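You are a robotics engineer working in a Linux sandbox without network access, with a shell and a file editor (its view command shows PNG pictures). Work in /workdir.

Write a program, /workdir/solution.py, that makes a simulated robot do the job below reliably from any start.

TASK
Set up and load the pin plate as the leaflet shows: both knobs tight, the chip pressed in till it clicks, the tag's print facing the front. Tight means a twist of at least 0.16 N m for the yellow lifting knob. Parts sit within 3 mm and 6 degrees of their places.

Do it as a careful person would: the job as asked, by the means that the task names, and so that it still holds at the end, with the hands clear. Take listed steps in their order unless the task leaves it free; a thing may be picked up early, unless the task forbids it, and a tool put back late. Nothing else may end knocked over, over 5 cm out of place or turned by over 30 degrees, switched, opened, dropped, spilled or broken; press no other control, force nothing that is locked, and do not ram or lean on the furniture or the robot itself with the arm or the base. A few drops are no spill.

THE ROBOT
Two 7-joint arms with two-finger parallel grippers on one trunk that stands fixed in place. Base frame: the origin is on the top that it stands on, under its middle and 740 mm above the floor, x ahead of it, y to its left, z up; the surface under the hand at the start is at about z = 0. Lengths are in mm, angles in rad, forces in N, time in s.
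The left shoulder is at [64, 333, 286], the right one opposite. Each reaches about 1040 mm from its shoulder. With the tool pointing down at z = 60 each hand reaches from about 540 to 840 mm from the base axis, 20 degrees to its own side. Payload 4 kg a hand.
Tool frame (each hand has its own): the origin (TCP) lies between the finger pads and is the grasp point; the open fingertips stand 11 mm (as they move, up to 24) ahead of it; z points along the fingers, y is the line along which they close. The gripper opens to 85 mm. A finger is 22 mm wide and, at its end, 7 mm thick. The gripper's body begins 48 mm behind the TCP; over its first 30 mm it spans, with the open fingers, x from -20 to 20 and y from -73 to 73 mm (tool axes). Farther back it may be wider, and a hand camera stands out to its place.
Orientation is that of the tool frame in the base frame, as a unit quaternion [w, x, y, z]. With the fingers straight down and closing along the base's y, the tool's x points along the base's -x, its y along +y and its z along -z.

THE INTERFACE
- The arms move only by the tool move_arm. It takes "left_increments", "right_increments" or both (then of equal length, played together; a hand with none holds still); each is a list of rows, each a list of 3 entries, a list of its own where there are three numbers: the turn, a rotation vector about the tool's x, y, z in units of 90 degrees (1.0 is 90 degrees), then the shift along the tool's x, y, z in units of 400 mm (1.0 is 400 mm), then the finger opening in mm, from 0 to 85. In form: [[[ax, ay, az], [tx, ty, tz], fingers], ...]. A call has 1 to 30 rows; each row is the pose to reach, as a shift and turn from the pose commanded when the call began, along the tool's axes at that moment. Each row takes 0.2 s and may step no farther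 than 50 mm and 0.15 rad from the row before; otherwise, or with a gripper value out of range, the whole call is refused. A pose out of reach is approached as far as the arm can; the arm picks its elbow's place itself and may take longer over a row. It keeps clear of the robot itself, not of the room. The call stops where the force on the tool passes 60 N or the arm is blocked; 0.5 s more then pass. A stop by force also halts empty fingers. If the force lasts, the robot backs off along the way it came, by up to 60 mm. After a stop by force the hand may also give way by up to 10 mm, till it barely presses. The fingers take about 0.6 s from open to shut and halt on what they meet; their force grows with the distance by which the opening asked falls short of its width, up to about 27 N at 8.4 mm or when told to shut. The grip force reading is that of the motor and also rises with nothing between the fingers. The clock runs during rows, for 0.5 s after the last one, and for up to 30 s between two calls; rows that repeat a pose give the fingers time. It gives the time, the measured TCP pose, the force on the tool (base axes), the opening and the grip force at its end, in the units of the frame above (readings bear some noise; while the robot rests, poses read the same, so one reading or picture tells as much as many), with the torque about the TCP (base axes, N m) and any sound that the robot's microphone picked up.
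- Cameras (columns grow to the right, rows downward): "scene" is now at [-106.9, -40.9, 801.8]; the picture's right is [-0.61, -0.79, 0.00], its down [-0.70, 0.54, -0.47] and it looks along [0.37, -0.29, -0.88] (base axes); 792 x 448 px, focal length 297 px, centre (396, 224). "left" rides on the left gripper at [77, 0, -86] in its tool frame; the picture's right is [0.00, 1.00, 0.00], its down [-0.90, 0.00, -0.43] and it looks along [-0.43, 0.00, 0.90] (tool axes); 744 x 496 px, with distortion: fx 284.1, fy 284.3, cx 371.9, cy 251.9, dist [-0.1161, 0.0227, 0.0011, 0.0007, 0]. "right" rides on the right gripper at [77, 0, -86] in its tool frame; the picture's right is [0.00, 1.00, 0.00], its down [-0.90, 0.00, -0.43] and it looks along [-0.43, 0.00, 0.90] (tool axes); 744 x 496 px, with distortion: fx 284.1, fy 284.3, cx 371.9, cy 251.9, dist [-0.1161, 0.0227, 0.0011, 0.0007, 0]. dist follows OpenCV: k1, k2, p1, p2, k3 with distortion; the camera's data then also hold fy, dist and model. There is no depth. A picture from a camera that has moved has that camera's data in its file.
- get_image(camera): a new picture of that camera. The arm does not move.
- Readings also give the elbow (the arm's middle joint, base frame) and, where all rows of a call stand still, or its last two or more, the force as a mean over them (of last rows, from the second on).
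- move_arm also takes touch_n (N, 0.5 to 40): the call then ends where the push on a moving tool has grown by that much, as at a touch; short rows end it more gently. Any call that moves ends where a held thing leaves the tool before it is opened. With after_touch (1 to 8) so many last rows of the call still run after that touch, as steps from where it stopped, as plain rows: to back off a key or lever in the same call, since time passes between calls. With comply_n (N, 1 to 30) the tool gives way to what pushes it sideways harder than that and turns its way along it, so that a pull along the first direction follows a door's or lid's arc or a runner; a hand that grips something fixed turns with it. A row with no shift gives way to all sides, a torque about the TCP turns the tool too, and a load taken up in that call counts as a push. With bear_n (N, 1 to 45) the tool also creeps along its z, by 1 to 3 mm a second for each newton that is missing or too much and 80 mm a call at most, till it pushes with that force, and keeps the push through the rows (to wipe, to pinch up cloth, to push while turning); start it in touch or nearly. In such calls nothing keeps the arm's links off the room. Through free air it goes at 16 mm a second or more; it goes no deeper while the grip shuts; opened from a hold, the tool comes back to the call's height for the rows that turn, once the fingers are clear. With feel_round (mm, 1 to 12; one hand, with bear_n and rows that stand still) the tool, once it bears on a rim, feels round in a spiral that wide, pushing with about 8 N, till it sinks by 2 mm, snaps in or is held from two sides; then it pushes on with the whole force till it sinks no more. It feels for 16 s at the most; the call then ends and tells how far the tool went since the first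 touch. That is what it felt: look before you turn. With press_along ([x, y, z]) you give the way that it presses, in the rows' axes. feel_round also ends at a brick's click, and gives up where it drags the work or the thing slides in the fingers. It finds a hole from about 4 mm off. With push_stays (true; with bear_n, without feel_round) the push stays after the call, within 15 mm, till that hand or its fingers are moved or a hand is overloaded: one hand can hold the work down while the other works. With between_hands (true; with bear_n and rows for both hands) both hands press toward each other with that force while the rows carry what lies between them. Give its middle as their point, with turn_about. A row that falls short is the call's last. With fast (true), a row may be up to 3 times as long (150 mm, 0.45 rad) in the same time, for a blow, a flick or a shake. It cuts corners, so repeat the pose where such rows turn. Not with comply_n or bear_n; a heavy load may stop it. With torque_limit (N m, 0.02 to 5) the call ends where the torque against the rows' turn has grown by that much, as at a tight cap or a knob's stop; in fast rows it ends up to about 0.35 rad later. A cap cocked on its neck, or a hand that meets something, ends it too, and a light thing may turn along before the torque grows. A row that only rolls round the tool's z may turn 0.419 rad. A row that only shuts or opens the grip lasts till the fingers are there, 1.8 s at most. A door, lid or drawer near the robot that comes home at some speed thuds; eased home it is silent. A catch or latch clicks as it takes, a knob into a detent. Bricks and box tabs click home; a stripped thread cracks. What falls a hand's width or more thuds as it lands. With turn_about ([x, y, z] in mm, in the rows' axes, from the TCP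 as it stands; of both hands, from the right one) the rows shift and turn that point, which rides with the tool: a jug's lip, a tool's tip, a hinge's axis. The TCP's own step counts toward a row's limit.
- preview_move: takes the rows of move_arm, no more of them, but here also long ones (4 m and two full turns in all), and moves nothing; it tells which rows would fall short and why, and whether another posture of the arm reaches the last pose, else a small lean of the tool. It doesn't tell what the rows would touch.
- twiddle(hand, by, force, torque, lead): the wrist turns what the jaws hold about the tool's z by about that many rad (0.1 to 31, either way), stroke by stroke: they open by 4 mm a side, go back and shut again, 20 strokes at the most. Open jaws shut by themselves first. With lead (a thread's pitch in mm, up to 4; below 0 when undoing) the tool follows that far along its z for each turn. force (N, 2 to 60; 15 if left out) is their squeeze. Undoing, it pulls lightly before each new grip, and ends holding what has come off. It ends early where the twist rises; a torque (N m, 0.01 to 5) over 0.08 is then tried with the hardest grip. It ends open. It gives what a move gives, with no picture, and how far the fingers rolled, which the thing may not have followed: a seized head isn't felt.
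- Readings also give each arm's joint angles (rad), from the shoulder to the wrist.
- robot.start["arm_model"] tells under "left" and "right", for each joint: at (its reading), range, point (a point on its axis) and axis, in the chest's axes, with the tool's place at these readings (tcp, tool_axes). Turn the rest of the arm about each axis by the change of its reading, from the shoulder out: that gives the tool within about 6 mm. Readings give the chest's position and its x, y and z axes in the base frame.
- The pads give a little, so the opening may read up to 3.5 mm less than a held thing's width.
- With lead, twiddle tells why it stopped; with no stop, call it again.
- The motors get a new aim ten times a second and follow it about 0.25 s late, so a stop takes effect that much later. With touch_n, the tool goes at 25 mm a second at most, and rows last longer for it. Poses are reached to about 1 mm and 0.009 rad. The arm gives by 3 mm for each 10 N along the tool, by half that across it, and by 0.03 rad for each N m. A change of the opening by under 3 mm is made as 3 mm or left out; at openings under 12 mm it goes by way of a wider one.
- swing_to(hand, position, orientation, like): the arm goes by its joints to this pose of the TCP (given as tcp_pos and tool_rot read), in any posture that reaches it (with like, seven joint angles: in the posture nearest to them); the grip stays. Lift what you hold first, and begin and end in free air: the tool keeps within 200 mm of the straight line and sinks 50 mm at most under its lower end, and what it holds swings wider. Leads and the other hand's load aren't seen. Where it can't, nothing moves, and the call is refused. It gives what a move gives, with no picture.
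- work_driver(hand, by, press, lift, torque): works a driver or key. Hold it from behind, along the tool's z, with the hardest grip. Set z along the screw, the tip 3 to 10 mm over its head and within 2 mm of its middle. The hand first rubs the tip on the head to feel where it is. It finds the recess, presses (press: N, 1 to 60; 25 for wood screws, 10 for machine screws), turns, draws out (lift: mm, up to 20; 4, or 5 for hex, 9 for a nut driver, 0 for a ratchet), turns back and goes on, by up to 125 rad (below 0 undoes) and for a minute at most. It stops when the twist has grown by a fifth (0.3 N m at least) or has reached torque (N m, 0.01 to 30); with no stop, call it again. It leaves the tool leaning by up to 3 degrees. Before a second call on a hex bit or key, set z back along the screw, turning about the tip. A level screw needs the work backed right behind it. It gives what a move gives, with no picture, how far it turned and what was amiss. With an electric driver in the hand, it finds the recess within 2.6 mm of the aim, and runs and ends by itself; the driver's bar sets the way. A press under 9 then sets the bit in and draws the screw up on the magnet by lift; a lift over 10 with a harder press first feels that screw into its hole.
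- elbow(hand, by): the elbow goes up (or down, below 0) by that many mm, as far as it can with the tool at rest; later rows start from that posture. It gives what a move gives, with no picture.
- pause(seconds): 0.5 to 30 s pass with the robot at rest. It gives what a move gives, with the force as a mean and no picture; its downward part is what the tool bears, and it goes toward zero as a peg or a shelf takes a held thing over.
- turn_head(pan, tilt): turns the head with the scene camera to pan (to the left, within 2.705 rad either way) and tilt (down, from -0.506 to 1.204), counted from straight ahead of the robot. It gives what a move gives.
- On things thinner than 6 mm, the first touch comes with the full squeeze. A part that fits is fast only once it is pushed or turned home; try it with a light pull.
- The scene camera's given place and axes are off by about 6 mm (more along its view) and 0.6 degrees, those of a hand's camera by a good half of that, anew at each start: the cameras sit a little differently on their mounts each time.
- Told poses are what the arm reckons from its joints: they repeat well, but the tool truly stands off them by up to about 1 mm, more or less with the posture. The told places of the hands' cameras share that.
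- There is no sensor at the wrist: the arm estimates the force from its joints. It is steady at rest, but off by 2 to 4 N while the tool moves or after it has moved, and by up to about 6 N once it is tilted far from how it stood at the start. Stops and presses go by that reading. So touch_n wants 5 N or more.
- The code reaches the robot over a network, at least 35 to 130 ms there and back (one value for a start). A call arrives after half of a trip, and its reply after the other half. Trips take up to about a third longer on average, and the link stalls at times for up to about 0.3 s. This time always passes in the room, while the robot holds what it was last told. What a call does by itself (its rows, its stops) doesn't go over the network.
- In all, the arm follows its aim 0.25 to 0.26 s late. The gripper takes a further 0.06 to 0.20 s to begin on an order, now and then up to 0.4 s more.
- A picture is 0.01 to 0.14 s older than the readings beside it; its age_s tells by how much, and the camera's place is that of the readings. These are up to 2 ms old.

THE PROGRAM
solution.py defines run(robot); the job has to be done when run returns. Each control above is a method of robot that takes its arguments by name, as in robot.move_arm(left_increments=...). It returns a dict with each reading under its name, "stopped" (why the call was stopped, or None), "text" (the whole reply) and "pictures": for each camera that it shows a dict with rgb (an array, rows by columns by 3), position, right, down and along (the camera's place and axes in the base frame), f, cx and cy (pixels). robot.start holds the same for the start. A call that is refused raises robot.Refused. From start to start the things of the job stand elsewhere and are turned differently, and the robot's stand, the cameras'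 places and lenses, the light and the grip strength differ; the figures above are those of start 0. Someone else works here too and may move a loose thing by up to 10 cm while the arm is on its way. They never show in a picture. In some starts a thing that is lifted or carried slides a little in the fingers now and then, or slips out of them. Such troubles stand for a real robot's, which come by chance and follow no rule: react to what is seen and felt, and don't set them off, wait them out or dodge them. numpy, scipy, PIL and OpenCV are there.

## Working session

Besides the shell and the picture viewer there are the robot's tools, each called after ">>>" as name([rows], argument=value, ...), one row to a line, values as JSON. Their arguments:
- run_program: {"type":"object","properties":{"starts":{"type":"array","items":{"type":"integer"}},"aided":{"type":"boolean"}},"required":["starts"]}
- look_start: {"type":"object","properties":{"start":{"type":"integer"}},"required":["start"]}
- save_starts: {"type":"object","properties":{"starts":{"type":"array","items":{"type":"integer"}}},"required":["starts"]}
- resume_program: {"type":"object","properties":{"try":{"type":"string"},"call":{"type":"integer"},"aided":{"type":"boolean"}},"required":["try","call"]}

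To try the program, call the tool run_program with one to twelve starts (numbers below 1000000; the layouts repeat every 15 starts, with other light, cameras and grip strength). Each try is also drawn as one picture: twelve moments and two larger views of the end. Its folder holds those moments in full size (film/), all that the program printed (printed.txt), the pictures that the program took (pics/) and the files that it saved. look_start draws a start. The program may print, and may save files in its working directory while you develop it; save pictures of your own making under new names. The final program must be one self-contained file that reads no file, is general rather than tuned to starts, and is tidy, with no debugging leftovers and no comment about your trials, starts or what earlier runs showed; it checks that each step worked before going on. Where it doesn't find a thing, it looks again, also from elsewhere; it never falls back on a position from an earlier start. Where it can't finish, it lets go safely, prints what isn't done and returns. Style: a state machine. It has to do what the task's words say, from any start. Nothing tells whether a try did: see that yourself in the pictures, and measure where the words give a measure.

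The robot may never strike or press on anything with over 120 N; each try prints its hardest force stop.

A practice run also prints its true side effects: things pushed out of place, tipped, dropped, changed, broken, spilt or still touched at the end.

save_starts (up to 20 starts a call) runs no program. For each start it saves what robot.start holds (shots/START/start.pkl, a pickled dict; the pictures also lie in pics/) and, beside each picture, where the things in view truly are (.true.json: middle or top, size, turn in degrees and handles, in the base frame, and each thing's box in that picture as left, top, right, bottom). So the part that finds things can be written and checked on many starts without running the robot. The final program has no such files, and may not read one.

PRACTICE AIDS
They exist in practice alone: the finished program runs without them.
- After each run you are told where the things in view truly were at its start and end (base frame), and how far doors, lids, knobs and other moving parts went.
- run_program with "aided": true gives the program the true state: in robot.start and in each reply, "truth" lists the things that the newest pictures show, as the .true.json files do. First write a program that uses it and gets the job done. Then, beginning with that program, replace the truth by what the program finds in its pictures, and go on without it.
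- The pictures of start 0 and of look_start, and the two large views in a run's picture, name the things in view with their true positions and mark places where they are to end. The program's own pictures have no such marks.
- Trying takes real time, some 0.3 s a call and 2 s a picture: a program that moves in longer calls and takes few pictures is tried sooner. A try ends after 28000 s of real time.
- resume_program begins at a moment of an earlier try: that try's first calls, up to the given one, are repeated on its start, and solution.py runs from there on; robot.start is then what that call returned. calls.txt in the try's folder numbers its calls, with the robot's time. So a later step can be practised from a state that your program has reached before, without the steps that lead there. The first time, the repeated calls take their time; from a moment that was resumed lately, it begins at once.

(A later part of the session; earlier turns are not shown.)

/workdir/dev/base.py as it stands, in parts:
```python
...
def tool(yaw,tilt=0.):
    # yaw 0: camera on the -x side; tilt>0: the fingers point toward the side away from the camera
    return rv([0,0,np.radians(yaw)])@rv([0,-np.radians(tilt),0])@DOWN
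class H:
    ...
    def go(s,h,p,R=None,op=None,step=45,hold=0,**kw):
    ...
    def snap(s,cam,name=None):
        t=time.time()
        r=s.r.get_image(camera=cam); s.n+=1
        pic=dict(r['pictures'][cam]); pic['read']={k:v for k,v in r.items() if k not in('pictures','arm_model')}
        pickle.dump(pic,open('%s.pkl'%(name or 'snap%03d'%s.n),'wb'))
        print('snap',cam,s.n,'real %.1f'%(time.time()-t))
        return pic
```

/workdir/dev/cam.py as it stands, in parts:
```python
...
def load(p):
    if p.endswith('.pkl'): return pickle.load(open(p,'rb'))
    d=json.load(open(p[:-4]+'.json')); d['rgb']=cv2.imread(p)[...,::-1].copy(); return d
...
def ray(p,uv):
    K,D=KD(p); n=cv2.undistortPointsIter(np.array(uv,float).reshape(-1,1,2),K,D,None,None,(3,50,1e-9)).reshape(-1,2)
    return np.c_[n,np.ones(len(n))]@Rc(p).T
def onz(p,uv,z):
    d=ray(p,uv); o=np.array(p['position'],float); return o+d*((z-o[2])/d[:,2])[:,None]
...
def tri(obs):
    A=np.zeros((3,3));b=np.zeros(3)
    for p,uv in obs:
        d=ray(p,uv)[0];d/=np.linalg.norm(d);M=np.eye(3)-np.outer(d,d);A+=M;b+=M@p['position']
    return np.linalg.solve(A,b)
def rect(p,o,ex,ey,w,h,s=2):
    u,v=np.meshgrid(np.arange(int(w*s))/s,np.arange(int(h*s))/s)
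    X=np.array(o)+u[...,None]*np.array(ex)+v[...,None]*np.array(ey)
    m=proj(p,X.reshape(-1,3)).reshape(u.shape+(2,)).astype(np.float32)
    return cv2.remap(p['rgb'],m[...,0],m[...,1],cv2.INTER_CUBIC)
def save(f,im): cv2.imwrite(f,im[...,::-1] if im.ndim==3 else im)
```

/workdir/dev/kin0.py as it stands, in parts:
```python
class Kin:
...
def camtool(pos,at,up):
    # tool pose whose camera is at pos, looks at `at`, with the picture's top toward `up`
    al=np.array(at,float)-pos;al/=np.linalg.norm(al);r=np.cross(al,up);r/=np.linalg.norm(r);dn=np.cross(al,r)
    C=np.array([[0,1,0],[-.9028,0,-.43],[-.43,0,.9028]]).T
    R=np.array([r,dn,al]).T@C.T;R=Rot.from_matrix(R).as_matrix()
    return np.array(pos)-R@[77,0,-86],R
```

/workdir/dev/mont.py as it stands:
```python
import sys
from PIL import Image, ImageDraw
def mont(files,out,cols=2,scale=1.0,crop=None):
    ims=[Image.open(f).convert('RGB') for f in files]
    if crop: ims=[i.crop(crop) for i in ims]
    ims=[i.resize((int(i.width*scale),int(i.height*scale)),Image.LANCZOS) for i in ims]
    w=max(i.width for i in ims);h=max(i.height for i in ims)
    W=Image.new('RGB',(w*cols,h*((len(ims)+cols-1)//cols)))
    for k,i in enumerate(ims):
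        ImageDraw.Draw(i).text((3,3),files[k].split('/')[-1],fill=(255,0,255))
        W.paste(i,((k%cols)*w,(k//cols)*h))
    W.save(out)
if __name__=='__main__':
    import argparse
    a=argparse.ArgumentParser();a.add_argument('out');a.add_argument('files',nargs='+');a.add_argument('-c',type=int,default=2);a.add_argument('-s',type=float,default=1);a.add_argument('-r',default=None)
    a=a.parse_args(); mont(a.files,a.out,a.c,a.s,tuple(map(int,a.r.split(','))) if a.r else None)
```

```bash
cd /workdir; head -22 runs/003_start0/printed.txt | cut -c1-200; P=runs/003_start0/pics; ls $P/*.png; python3 -c "
import sys,glob; sys.path.insert(0,'dev')
from cam import *
o=np.array([-185,-585,263.]);ex=np.array([-39,413,0.]);ey=-np.array([-152,-12,263.]);ex/=np.linalg.norm(ex);ey/=np.linalg.norm(ey)
L=lambda n:load('runs/003_start0/snap%03d.pkl'%n)
def pn(n,u,v): return rect(L(n),o+ex*u+ey*v,ex,ey,150,140,3.4)
save('pics/m.png',np.vstack([np.hstack([pn(1,0,25),pn(8,135,25),pn(7,270,25)]),np.hstack([pn(4,0,160),pn(3,135,160),pn(9,270,160)])]))
"
```

```text
swing right [-107.84 -510.81  250.81] -> [-107.8 -511.1  250.9] [-1.761, -0.279, -0.04, 2.423, 0.616, 0.894, 1.318] None t 9.9
[-1.84 -0.28 -0.09  2.42  0.59  0.87  1.36] 6.171760320663452
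snap right 1 real 1.2
swing right [-139.22 -431.08  261.68] -> [-139.6 -430.7  261.7] [-2.402, 0.026, -0.23, 2.1, 0.375, 1.311, 2.049] None t 12.9
[-2.67  0.04 -0.51  2.09  0.39  1.32  2.03] 2.5904171466827393
snap right 2 real 1.0
swing right [ -75.6  -463.02  155.13] -> [ -75.4 -462.6  155.1] [-1.948, 0.346, 0.105, 2.196, 0.208, 1.094, 1.906] None t 15.0
[-1.97  0.35  0.08  2.19  0.21  1.1   1.9 ] 1.913494348526001
snap right 3 real 1.1
swing right [ -35.94 -518.03  143.5 ] -> [ -35.6 -518.1  143.5] [-2.07, 0.197, -0.724, 2.498, 0.764, 0.812, 0.733] None t 19.4
[-2.14  0.21 -0.81  2.49  0.78  0.83  0.7 ] 3.0574233531951904
snap right 4 real 0.8
go right [  50 -700  280] -> [  49.  -700.   280.4] aerr 0.007 q [-2.33, 0.307, -0.946, 1.723, 0.264, 1.25, 1.316] F [-1.9, 0.5, -0.1] op 85.1 None t 21.4 real 1.4
swing right [ 167.52 -650.     80.92] -> [ 167.5 -649.6   81. ] [-1.534, 0.595, -0.618, 2.091, 0.717, 0.81, 0.414] None t 24.8
[-1.56  0.61 -0.66  2.09  0.74  0.82  0.39] 3.303910970687866
snap right 5 real 0.9
go right [ 150 -700  280] -> [ 150.1 -700.2  280.4] aerr 0.006 q [-1.684, 0.234, -0.433, 1.705, 0.103, 1.223, -0.349] F [-1.1, 0.9, -0.5] op 85.1 None t 28.0 real 2.1
go right [ 150 -700  280] -> [ 150.3 -700.1  280. ] aerr 0.009 q [-1.48, 0.209, -0.18, 1.717, 0.044, 1.213, -1.859] F [-1.9, 0.7, -0.5] op 85.1 None t 31.0 real 2.0
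swing right [ 171.32 -650.     74.69] -> [ 171.3 -649.4   74.3] [-1.796, 0.524, -0.323, 2.243, -0.463, 0.422, -1.197] None t 34.1
[-1.81  0.53 -0.34  2.25 -0.44  0.41 -1.22] 1.8775014877319336
snap right 6 real 1.1
go right [ 150 -750  350] -> [ 150.3 -749.5  350.8] aerr 0.006 q [-1.41, 0.279, -0.068, 1.388, 0.019, 1.471, -1.801] F [0.2, -0.1, -0.8] op 85.1 None t 36.2 real 1.4
runs/003_start0/pics/000_left.png
runs/003_start0/pics/000_right.png
runs/003_start0/pics/000_scene.png
runs/003_start0/pics/003_right.png
runs/003_start0/pics/005_right.png
runs/003_start0/pics/008_right.png
runs/003_start0/pics/010_right.png
runs/003_start0/pics/014_right.png
runs/003_start0/pics/020_right.png
runs/003_start0/pics/027_left.png
runs/003_start0/pics/029_left.png
runs/003_start0/pics/032_left.png
runs/003_start0/pics/036_left.png
runs/003_start0/pics/038_left.png
runs/003_start0/pics/040_left.png
```

View /workdir/pics/m.png

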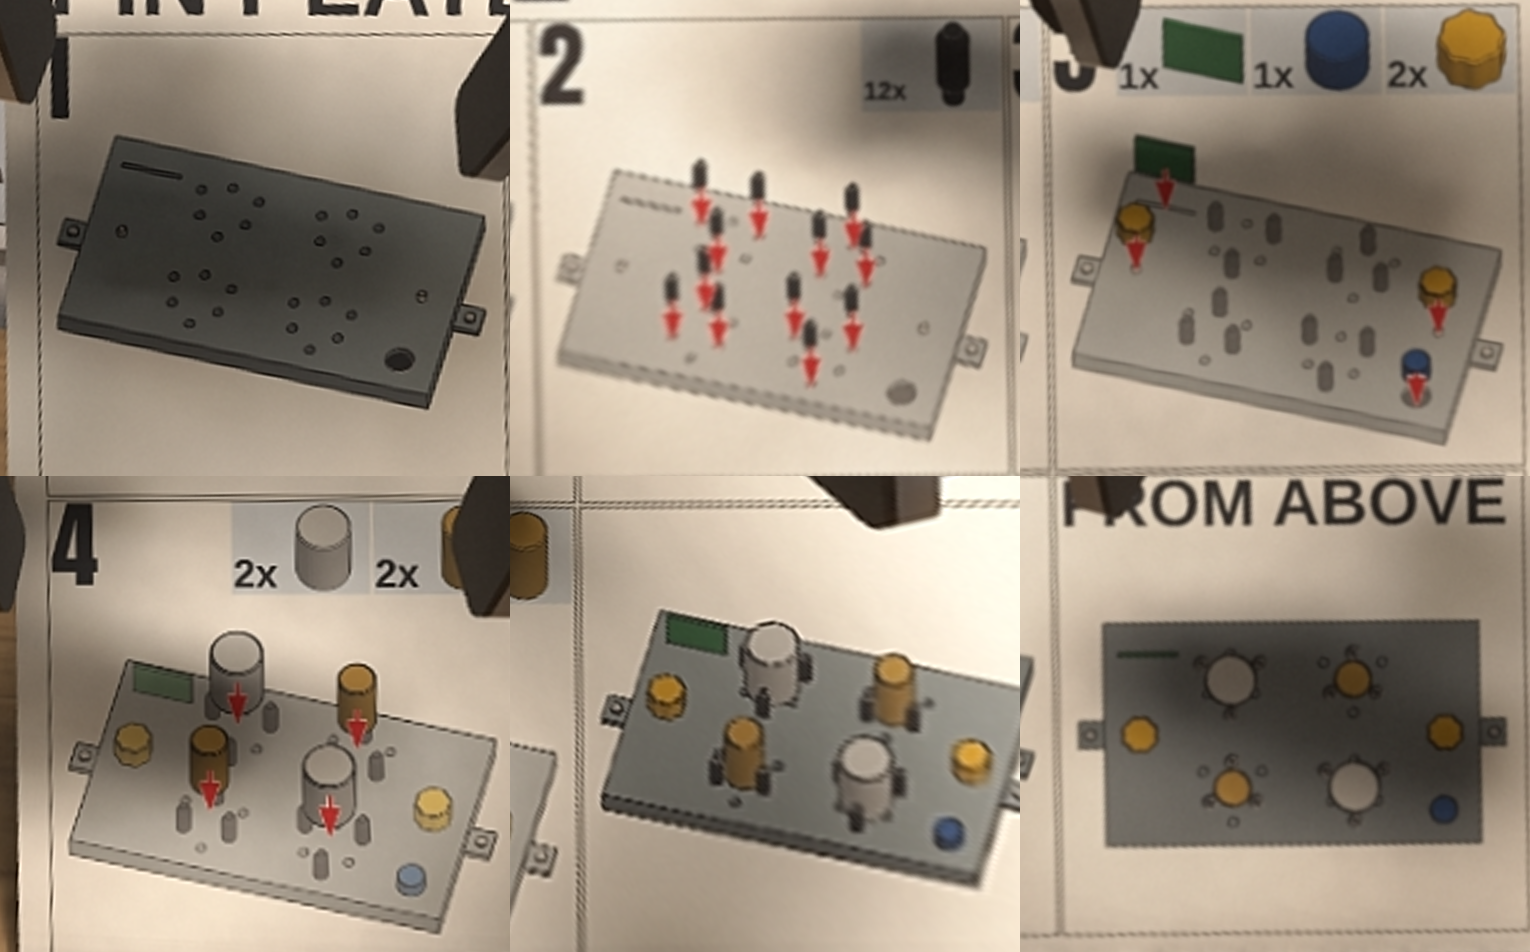

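```bash
cd /workdir; P=runs/003_start0/pics; python3 dev/mont.py pics/m.png $P/014_right.png $P/020_right.png  $P/036_left.png $P/040_left.png -r 122,20,622,340 -s 1.5
python3 -c "
import pickle
from PIL import Image
box={0:(425,300),1:(400,225),2:(430,240),3:(435,270),4:(420,270),5:(405,232),6:(400,285),7:(412,238),8:(392,255),9:(455,240),10:(405,245),11:(400,330),12:(412,235),13:(410,305),14:(370,255)}
W=Image.new('RGB',(1500,900))
for s,(x,y) in box.items():
    im=Image.open(f'shots/{s}/pics/000_scene.png').crop((x,y,x+75,y+75)).resize((300,300),Image.LANCZOS)
    W.paste(im,((s%5)*300,(s//5)*300))
W.save('pics/m2.png')
"
```

```text
(no output)
```

View /workdir/pics/m.png

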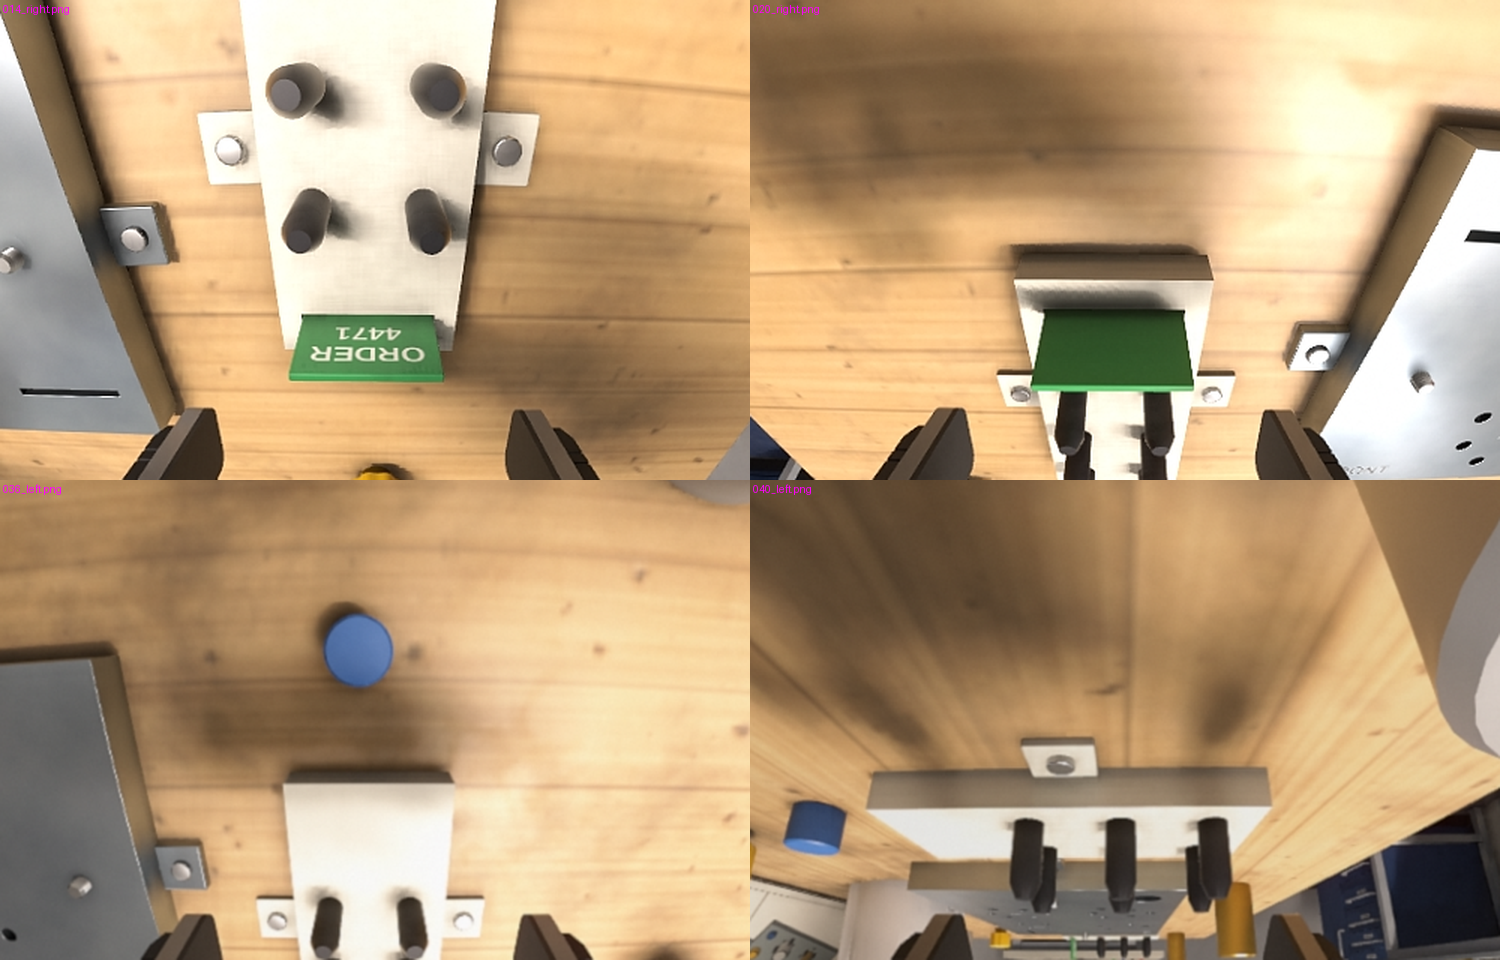

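View /workdir/pics/m2.png

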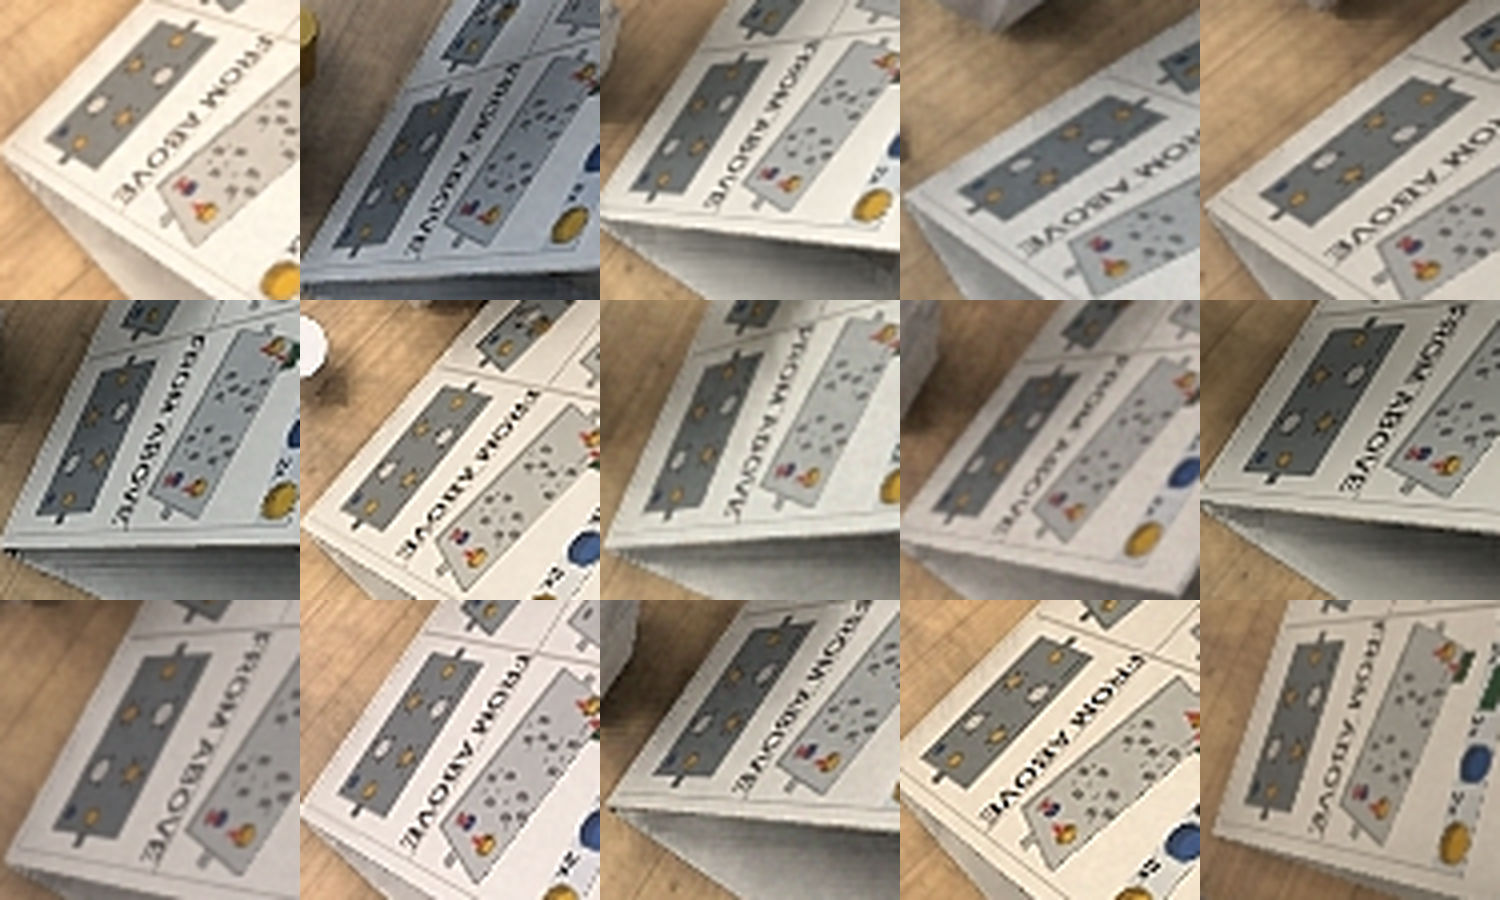

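```bash
cd /workdir
cat > dev/e3.py <<'EOF'
def run(robot):
    h=H(robot); K={a:Kin(robot.start,a) for a in('left','right')}
    h.go('left',[400,100,300],tool(0))
    h.go('right',[400,-400,250],tool(0))
    h.go('right',[420,-200,200],tool(0))
    # left camera looks along -y at the right hand
    p,R=camtool(np.array([400,40,270.]),[400,-200,270],np.array([0,0,-1.]))
    h.go('left',[400,50,300],tool(-45,0))
    h.go('left',p,R)
    h.snap('left')
    h.go('right',[420,-200,200],op=12,hold=4); h.snap('left')
    h.go('right',[420,-200,200],tool(90)); h.snap('left'); h.snap('right')
    for op in (0,24,32,44,60,85):
        h.go('right',[420,-200,200],op=op,hold=4); h.snap('left'); h.snap('right')
    h.go('right',[420,-200,200],tool(180)); h.snap('left')
    h.go('right',[300,-150,200],tool(150,40)); h.snap('right')
    h.go('right',[300,-150,400],tool(150,70)); h.snap('right')
    h.go('right',[300,-250,500],tool(150,90)); h.snap('right')
    for pan,tilt in [(0,1.204),(-1.57,1.204),(-0.9,1.204)]:
        robot.turn_head(pan=pan,tilt=tilt); h.snap('scene')
EOF
cat dev/base.py dev/kin0.py dev/e3.py > solution.py
```

```text
(no output)
```

>>> run_program(starts=[0])

```text
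start 0: the program ran to its end; ended at 47 s after 43 calls; force stops 0; side effects: none; picture: runs/004_start0/film.png
truly, at the start (base frame, mm): nest pin middle [286.0, -668.0, 25.0], turned 90.0 degrees; nest pin middle [286.0, -632.0, 25.0], turned 90.0 degrees; nest pin middle [250.0, -668.0, 25.0], turned 90.0 degrees; nest pin middle [286.0, -148.0, 25.0], turned 90.0 degrees; nest pin middle [286.0, -112.0, 25.0], turned 90.0 degrees; nest pin middle [250.0, -148.0, 25.0], turned 90.0 degrees; nest pin middle [250.0, -632.0, 25.0], turned 90.0 degrees; nest pin middle [214.0, -668.0, 25.0], turned 90.0 degrees; nest pin middle [214.0, -632.0, 25.0], turned 90.0 degrees; nest pin middle [250.0, -112.0, 25.0], turned 90.0 degrees; nest pin middle [214.0, -148.0, 25.0], turned 90.0 degrees; nest pin middle [214.0, -112.0, 25.0], turned 90.0 degrees; brass billet middle [343.0, -739.0, 30.0], turned 109.0 degrees; aluminium billet middle [286.0, 40.0, 30.0], turned -28.0 degrees; aluminium billet middle [-38.0, -703.0, 30.0], turned 36.0 degrees; brass billet middle [344.0, -316.0, 30.0], turned 36.0 degrees
truly, at the end (base frame, mm): nest pin middle [286.0, -668.0, 25.0], turned 90.0 degrees; nest pin middle [286.0, -632.0, 25.0], turned 90.0 degrees; nest pin middle [250.0, -668.0, 25.0], turned 90.0 degrees; nest pin middle [286.0, -148.0, 25.0], turned 90.0 degrees; nest pin middle [286.0, -112.0, 25.0], turned 90.0 degrees; nest pin middle [250.0, -148.0, 25.0], turned 90.0 degrees; nest pin middle [250.0, -632.0, 25.0], turned 90.0 degrees; nest pin middle [214.0, -668.0, 25.0], turned 90.0 degrees; nest pin middle [214.0, -632.0, 25.0], turned 90.0 degrees; nest pin middle [250.0, -112.0, 25.0], turned 90.0 degrees; nest pin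 middle [214.0, -112.0, 25.0], turned 90.0 degrees; brass billet middle [343.0, -739.0, 30.0], turned 109.0 degrees; aluminium billet middle [286.0, 40.0, 30.0], turned -28.0 degrees; aluminium billet middle [-38.0, -703.0, 30.0], turned 36.0 degrees; brass billet middle [344.0, -316.0, 30.0], turned 36.0 degrees; green order tag middle [170.0, -650.0, 27.0], turned 90.0 degrees
eal 1.9
snap left 1 real 1.3
go right [ 420 -200  200] -> [ 420.4 -200.   200.4] aerr 0.000 q [1.061, 0.405, 0.977, 1.897, -0.389, 1.044, -3.061] F [-1.6, -1.3, -0.2] op 12.0 None t 15.1 real 1.7
snap left 2 real 1.0
go right [ 420 -200  200] -> [ 420.  -199.9  200.3] aerr 0.003 q [0.806, 0.328, 0.604, 1.887, -0.222, 0.997, -1.674] F [-1.1, 0.2, 0.2] op 12.0 None t 18.3 real 2.1
snap left 3 real 0.9
snap right 4 real 0.7
go right [ 420 -200  200] -> [ 419.9 -199.9  200.2] aerr 0.004 q [0.808, 0.328, 0.606, 1.888, -0.222, 0.995, -1.677] F [-1.0, 0.2, 0.2] op 0.0 None t 20.4 real 1.3
snap left 5 real 1.0
snap right 6 real 0.7
go right [ 420 -200  200] -> [ 419.9 -199.9  200.2] aerr 0.004 q [0.808, 0.328, 0.606, 1.888, -0.222, 0.995, -1.677] F [-0.9, 0.2, 0.1] op 23.9 None t 22.6 real 1.2
snap left 7 real 0.9
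snap right 8 real 0.7
go right [ 420 -200  200] -> [ 419.9 -199.9  200.2] aerr 0.004 q [0.808, 0.328, 0.606, 1.888, -0.222, 0.995, -1.677] F [-0.9, 0.3, 0.1] op 31.9 None t 24.7 real 1.0
snap left 9 real 0.8
snap right 10 real 0.7
go right [ 420 -200  200] -> [ 419.9 -199.9  200.2] aerr 0.004 q [0.808, 0.328, 0.606, 1.888, -0.222, 0.995, -1.677] F [-1.0, 0.2, 0.2] op 44.1 None t 26.8 real 1.1
snap left 11 real 1.0
snap right 12 real 0.7
go right [ 420 -200  200] -> [ 419.9 -199.9  200.2] aerr 0.004 q [0.808, 0.328, 0.606, 1.888, -0.222, 0.995, -1.677] F [-1.0, 0.1, 0.2] op 60.0 None t 28.9 real 1.1
snap left 13 real 0.9
snap right 14 real 0.7
go right [ 420 -200  200] -> [ 419.9 -199.9  200.2] aerr 0.004 q [0.808, 0.328, 0.606, 1.888, -0.222, 0.995, -1.677] F [-1.0, 0.1, 0.2] op 84.7 None t 31.2 real 1.3
snap left 15 real 0.9
snap right 16 real 0.7
go right [ 420 -200  200] -> [ 420.1 -199.5  200.1] aerr 0.005 q [0.534, 0.3, 0.248, 1.881, -0.091, 0.972, -0.244] F [0.1, -0.1, 1.0] op 84.7 None t 34.5 real 2.0
snap left 17 real 1.0
go right [ 300 -150  200] -> [ 299.7 -149.9  200. ] aerr 0.004 q [0.387, 0.49, 0.272, 1.873, -0.518, 1.433, -0.387] F [0.3, 0.7, 0.6] op 84.7 None t 36.7 real 1.4
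snap right 18 real 1.3
go right [ 300 -150  400] -> [ 299.8 -149.8  400. ] aerr 0.004 q [-0.147, 0.557, -0.344, 1.504, -0.616, 2.046, -0.77] F [-0.5, 0.9, -2.4] op 84.7 None t 38.8 real 1.3
snap right 19 real 0.9
go right [ 300 -250  500] -> [ 300.1 -250.   500. ] aerr 0.000 q [-0.756, 0.986, -1.356, 1.415, -0.564, 2.051, -1.468] F [-1.1, 1.1, -1.6] op 84.7 None t 40.8 real 1.3
snap right 20 real 1.1
snap scene 21 real 0.7
snap scene 22 real 0.7
snap scene 23 real 0.7
```

```bash
cd /workdir; cat > dev/t2.py <<'EOF'
import sys,glob; sys.path.insert(0,'dev')
from cam import *
from scipy.spatial.transform import Rotation as Rot
L=lambda n:load('runs/004_start0/snap%03d.pkl'%n)
ims=[]
for n,ax in [(2,0),(17,0),(3,1),(15,1)]:
    p=L(n); r=p['read']; q=r['right_tool_rot']; R=Rot.from_quat(q[1:]+q[:1]).as_matrix(); t=np.array(r['right_tcp_pos'])
    s=2.4; a=R[:,ax]
    im=rect(p,t-a*(50 if ax==0 else 90)-R[:,2]*260,a,R[:,2],180,300,s).copy()
    im=(255*(im/255.)**.6).astype(np.uint8)
    o=50 if ax==0 else 90
    for k in range(-100,140,20):
        x=int((k+o)*s); cv2.line(im,(x,0),(x,8),(255,0,0),1); cv2.putText(im,str(k),(x-10,20),0,.33,(255,0,0))
        for z in range(-260,40,20): cv2.circle(im,(x,int((z+260)*s)),1,(255,255,0),-1)
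    for z in range(-240,40,20): cv2.putText(im,str(z),(0,int((z+260)*s)+4),0,.33,(255,0,0))
    ims.append(im)
save('pics/m.png',np.hstack(ims))
im=[L(n)['rgb'] for n in (18,19,21,22)]
W=np.zeros((496+448,792*2,3),np.uint8)
W[:496,:744]=im[0];W[:496,792:792+744]=im[1];W[496:,:792]=im[2];W[496:,792:]=im[3]
save('pics/m2.png',W)
EOF
python3 dev/t2.py
```

```text
Traceback (most recent call last):
  File "/workdir/dev/t2.py", line 7, in <module>
    p=L(n); r=p['read']; q=r['right_tool_rot']; R=Rot.from_quat(q[1:]+q[:1]).as_matrix(); t=np.array(r['right_tcp_pos'])
                           ~^^^^^^^^^^^^^^^^^^
KeyError: 'right_tool_rot'
```

View /workdir/pics/m.png

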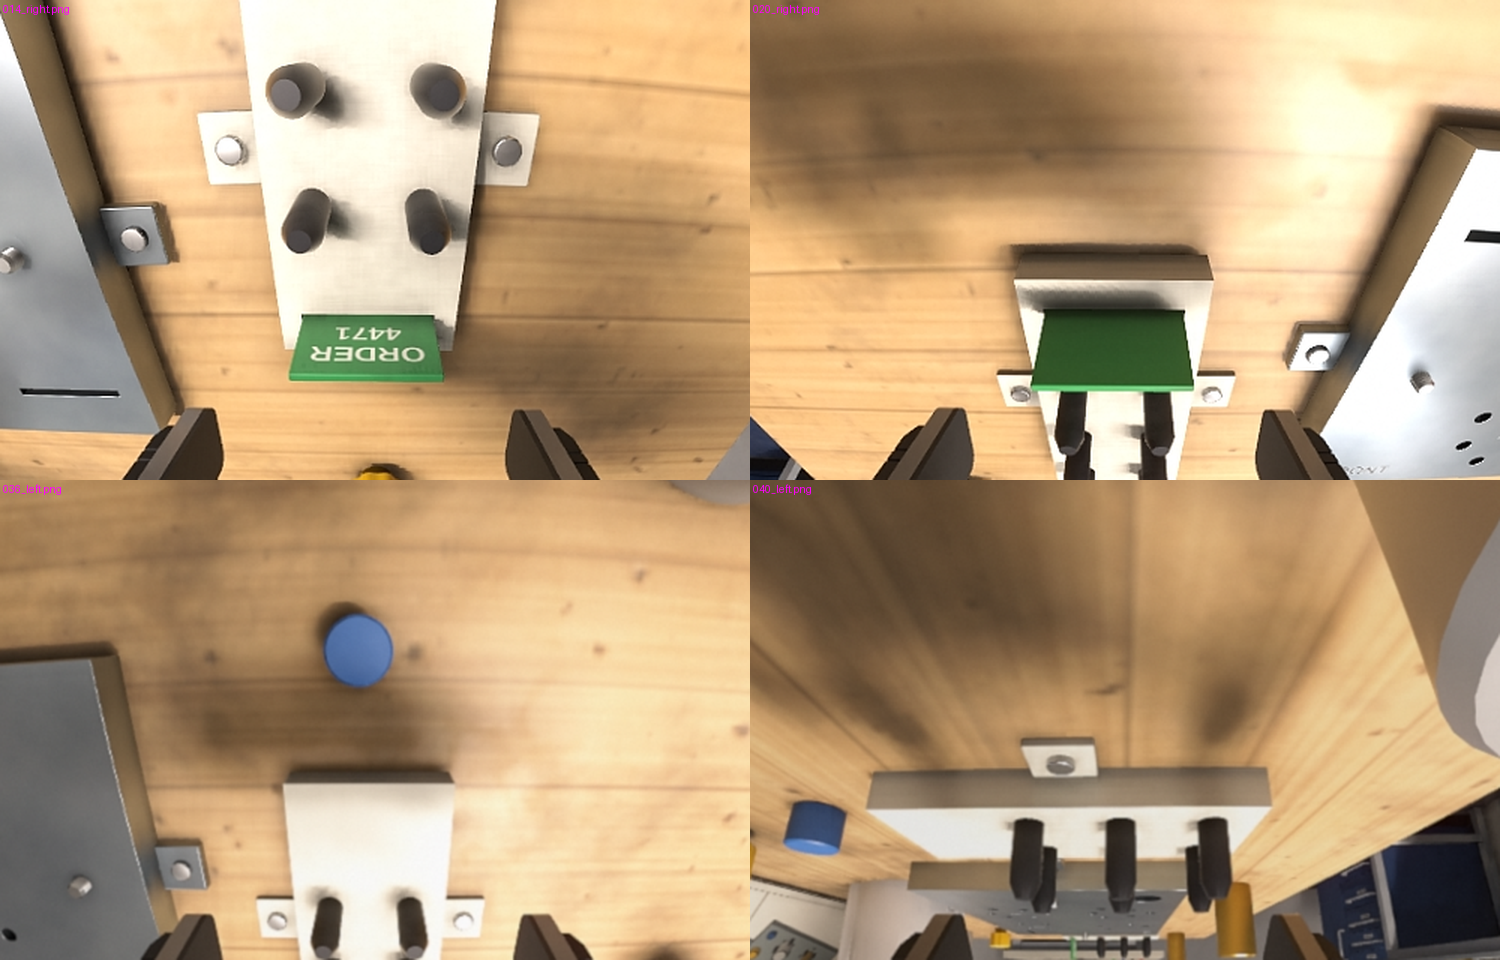

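View /workdir/pics/m2.png

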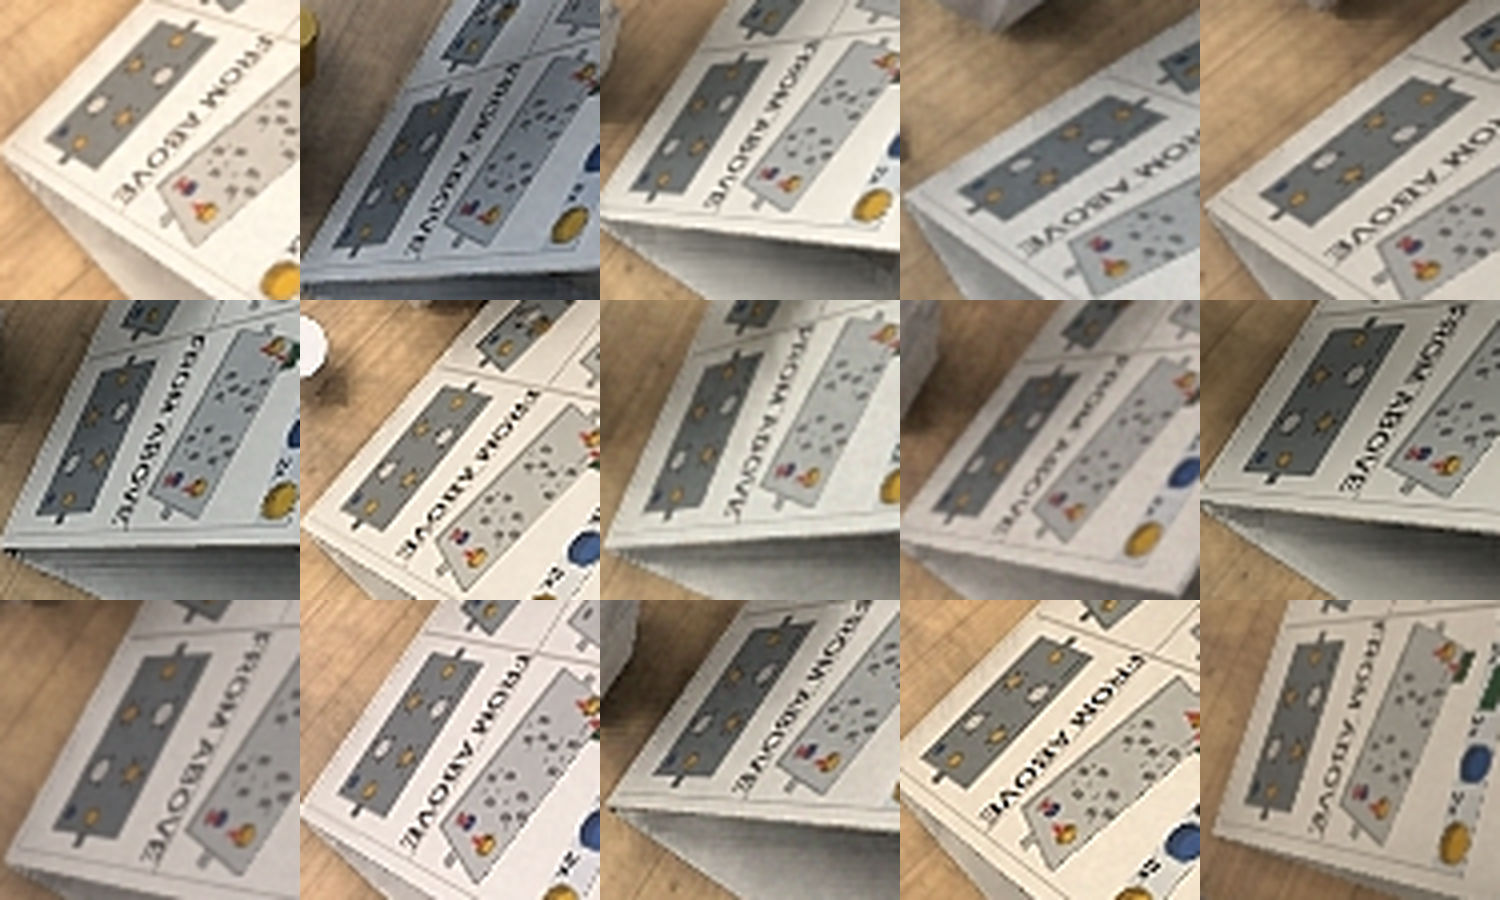

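```bash
cd /workdir; sed -i "s/r=p\['read'\]; q=r\['right_tool_rot'\]; R=Rot.from_quat(q\[1:\]+q\[:1\]).as_matrix(); t=np.array(r\['right_tcp_pos'\])/print(p['read']); R=Rot.from_euler('z',{2:0,17:180,3:90,15:90}[n],degrees=True).as_matrix()@np.diag([-1.,1,-1]); t=np.array([420,-200,200.])/" dev/t2.py; python3 dev/t2.py | head -1 | cut -c1-600
```

```text
{'stopped': None, 'text': 'taken', 'taken': ''}
```

View /workdir/pics/m.png

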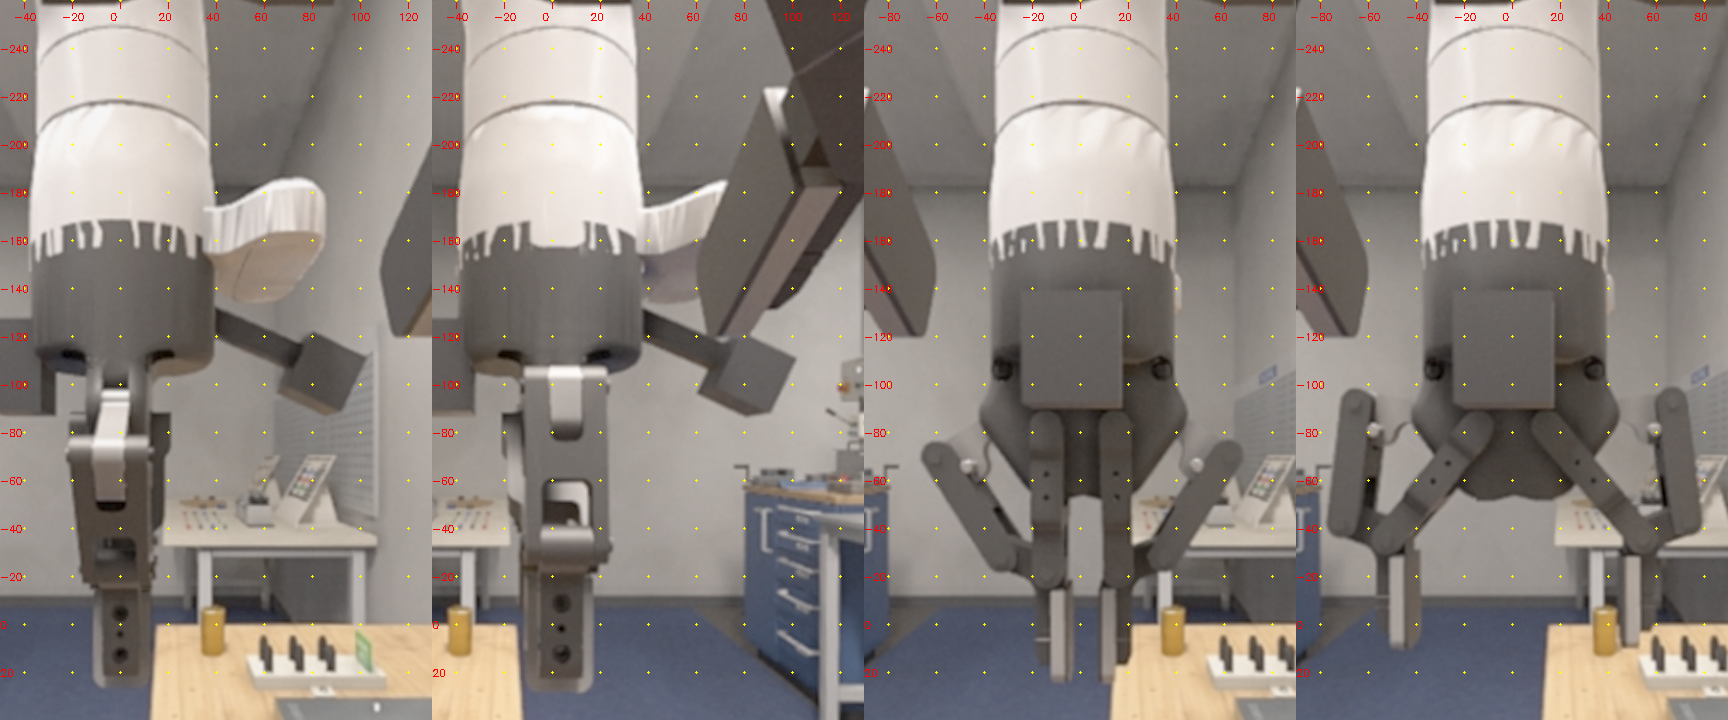

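View /workdir/pics/m2.png

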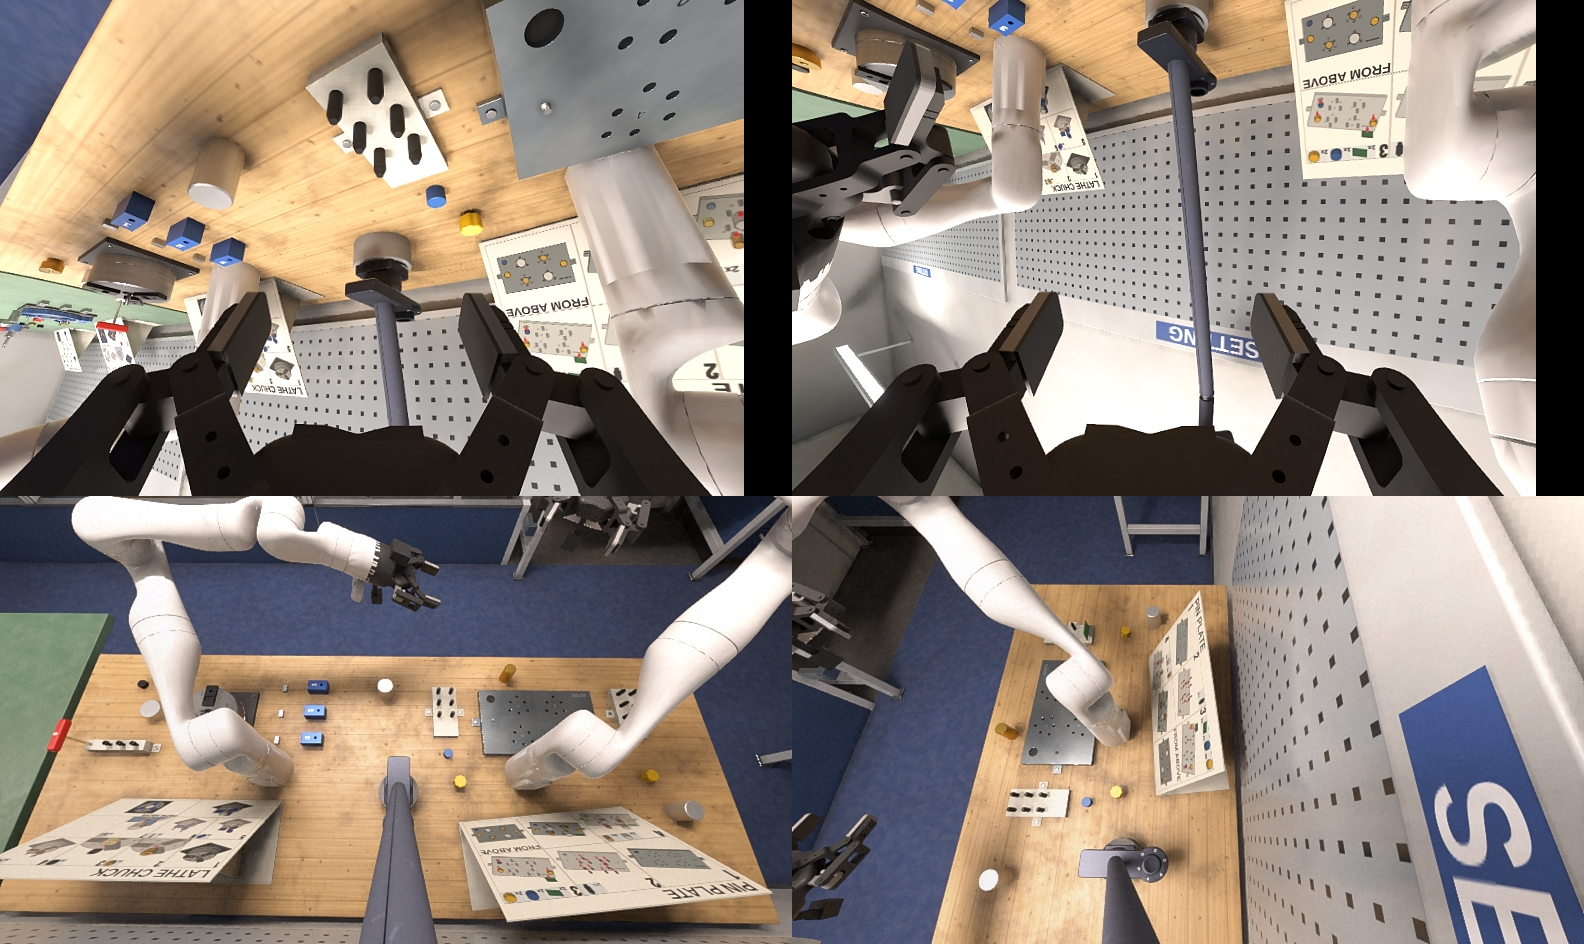

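```bash
cd /workdir; cat > dev/t3.py <<'EOF'
import sys,glob; sys.path.insert(0,'dev')
from cam import *
L=lambda n:load('runs/004_start0/snap%03d.pkl'%n)
a,b,c,d=L(18),L(19),L(21),L(22)
print(c['position'],d['position'])
print('bracket front',tri([(c,(398,261)),(d,(1079-792,863-496)),(a,(354,288))]))
print('pole foot',tri([(b,(1179-792,68)),(a,(384,305))]), tri([(b,(1179-792,68)),(d,(1121-792,866-496))]))
for uv in [(1179-792,68),(1192-792,230),(1207-792,398)]:
    r=ray(b,uv)[0];o=b['position'];print(o+r*(0-o[1])/r[1])
print(onz(a,[(382,232)],0))
print('jaws',onz(c,[(317,686-496),(314,712-496),(311,738-496),(327,690-496)],20), 'table',onz(c,[(90,655-496),(690,655-496),(778,922-496),(0,915-496)],0))
print('other leaflet',onz(c,[(281,800-496),(110,797-496)],0))
print('chuck',onz(c,[(258,692-496),(252,725-496)],10))
C={0:[(523,236),(425,337)],1:[(486,166),(398,294)],2:[(507,177),(428,293)],3:[(571,236),(437,320)],4:[(554,219),(421,323)],5:[(461,170),(405,292)],6:[(482,233),(400,336)],7:[(460,169),(413,298)],8:[(467,210),(389,316)],9:[(527,154),(454,291)],10:[(486,160),(406,310)],11:[(475,269),(399,382)],12:[(497,187),(414,288)],13:[(504,254),(406,345)],14:[(421,181),(373,312)]}
for s,c in C.items():
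    X=onz(load(f'shots/{s}/pics/000_scene.png'),c,0)[:,:2]; print(s,X.ravel(),np.linalg.norm(X[1]-X[0]).round(),np.degrees(np.arctan2(*(X[1]-X[0]))).round())
EOF
python3 dev/t3.py
```

```text
[-101.9   -0.   794.5] [-160.1  -58.1  794.5]
bracket front [75.76 -0.57 95.89]
pole foot [-21.23  11.81  99.74] [-18.07   4.08 102.61]
[ -2.49   0.   112.  ]
[-53.38   0.   365.33]
[-146.67    0.    730.84]
[[ 46.13 -20.16   0.  ]]
jaws [[306.62 230.87  20.  ]
 [224.09 231.47  20.  ]
 [147.06 232.02  20.  ]
 [293.51 200.52  20.  ]] table [[ 427.    959.06    0.  ]
 [ 425.3  -922.32    0.  ]
 [-285.1  -866.37    0.  ]
 [-269.94  905.      0.  ]]
other leaflet [[-15.24 298.54   0.  ]
 [ -7.24 745.19   0.  ]]
chuck [[292.23 405.44  10.  ]
 [188.78 404.99  10.  ]]
0 [ -34.27 -576.37  -72.58 -160.38] 418.0 -5.0
1 [ -87.5  -753.3   -24.01 -287.63] 470.0 8.0
2 [ -13.19 -744.25  -41.   -279.06] 466.0 -3.0
3 [ -60.55 -622.63  -31.03 -204.95] 419.0 4.0
4 [ -28.19 -600.35  -20.94 -176.91] 424.0 1.0
5 [ -14.19 -661.94  -48.01 -243.03] 420.0 -5.0
6 [   8.83 -561.55  -26.78 -146.51] 417.0 -5.0
7 [  27.91 -718.37  -45.06 -280.14] 444.0 -9.0
8 [ -56.39 -612.66  -10.38 -231.83] 384.0 7.0
9 [   7.64 -750.3   -81.28 -293.35] 466.0 -11.0
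10 [  -9.44 -602.57  -59.21 -178.1 ] 427.0 -7.0
11 [   1.17 -552.56  -42.74 -132.8 ] 422.0 -6.0
12 [ -68.38 -613.13  -33.53 -262.45] 352.0 6.0
13 [ -53.91 -490.83  -63.27 -110.84] 380.0 -1.0
14 [ -18.22 -496.56  -55.52  -83.14] 415.0 -5.0
```

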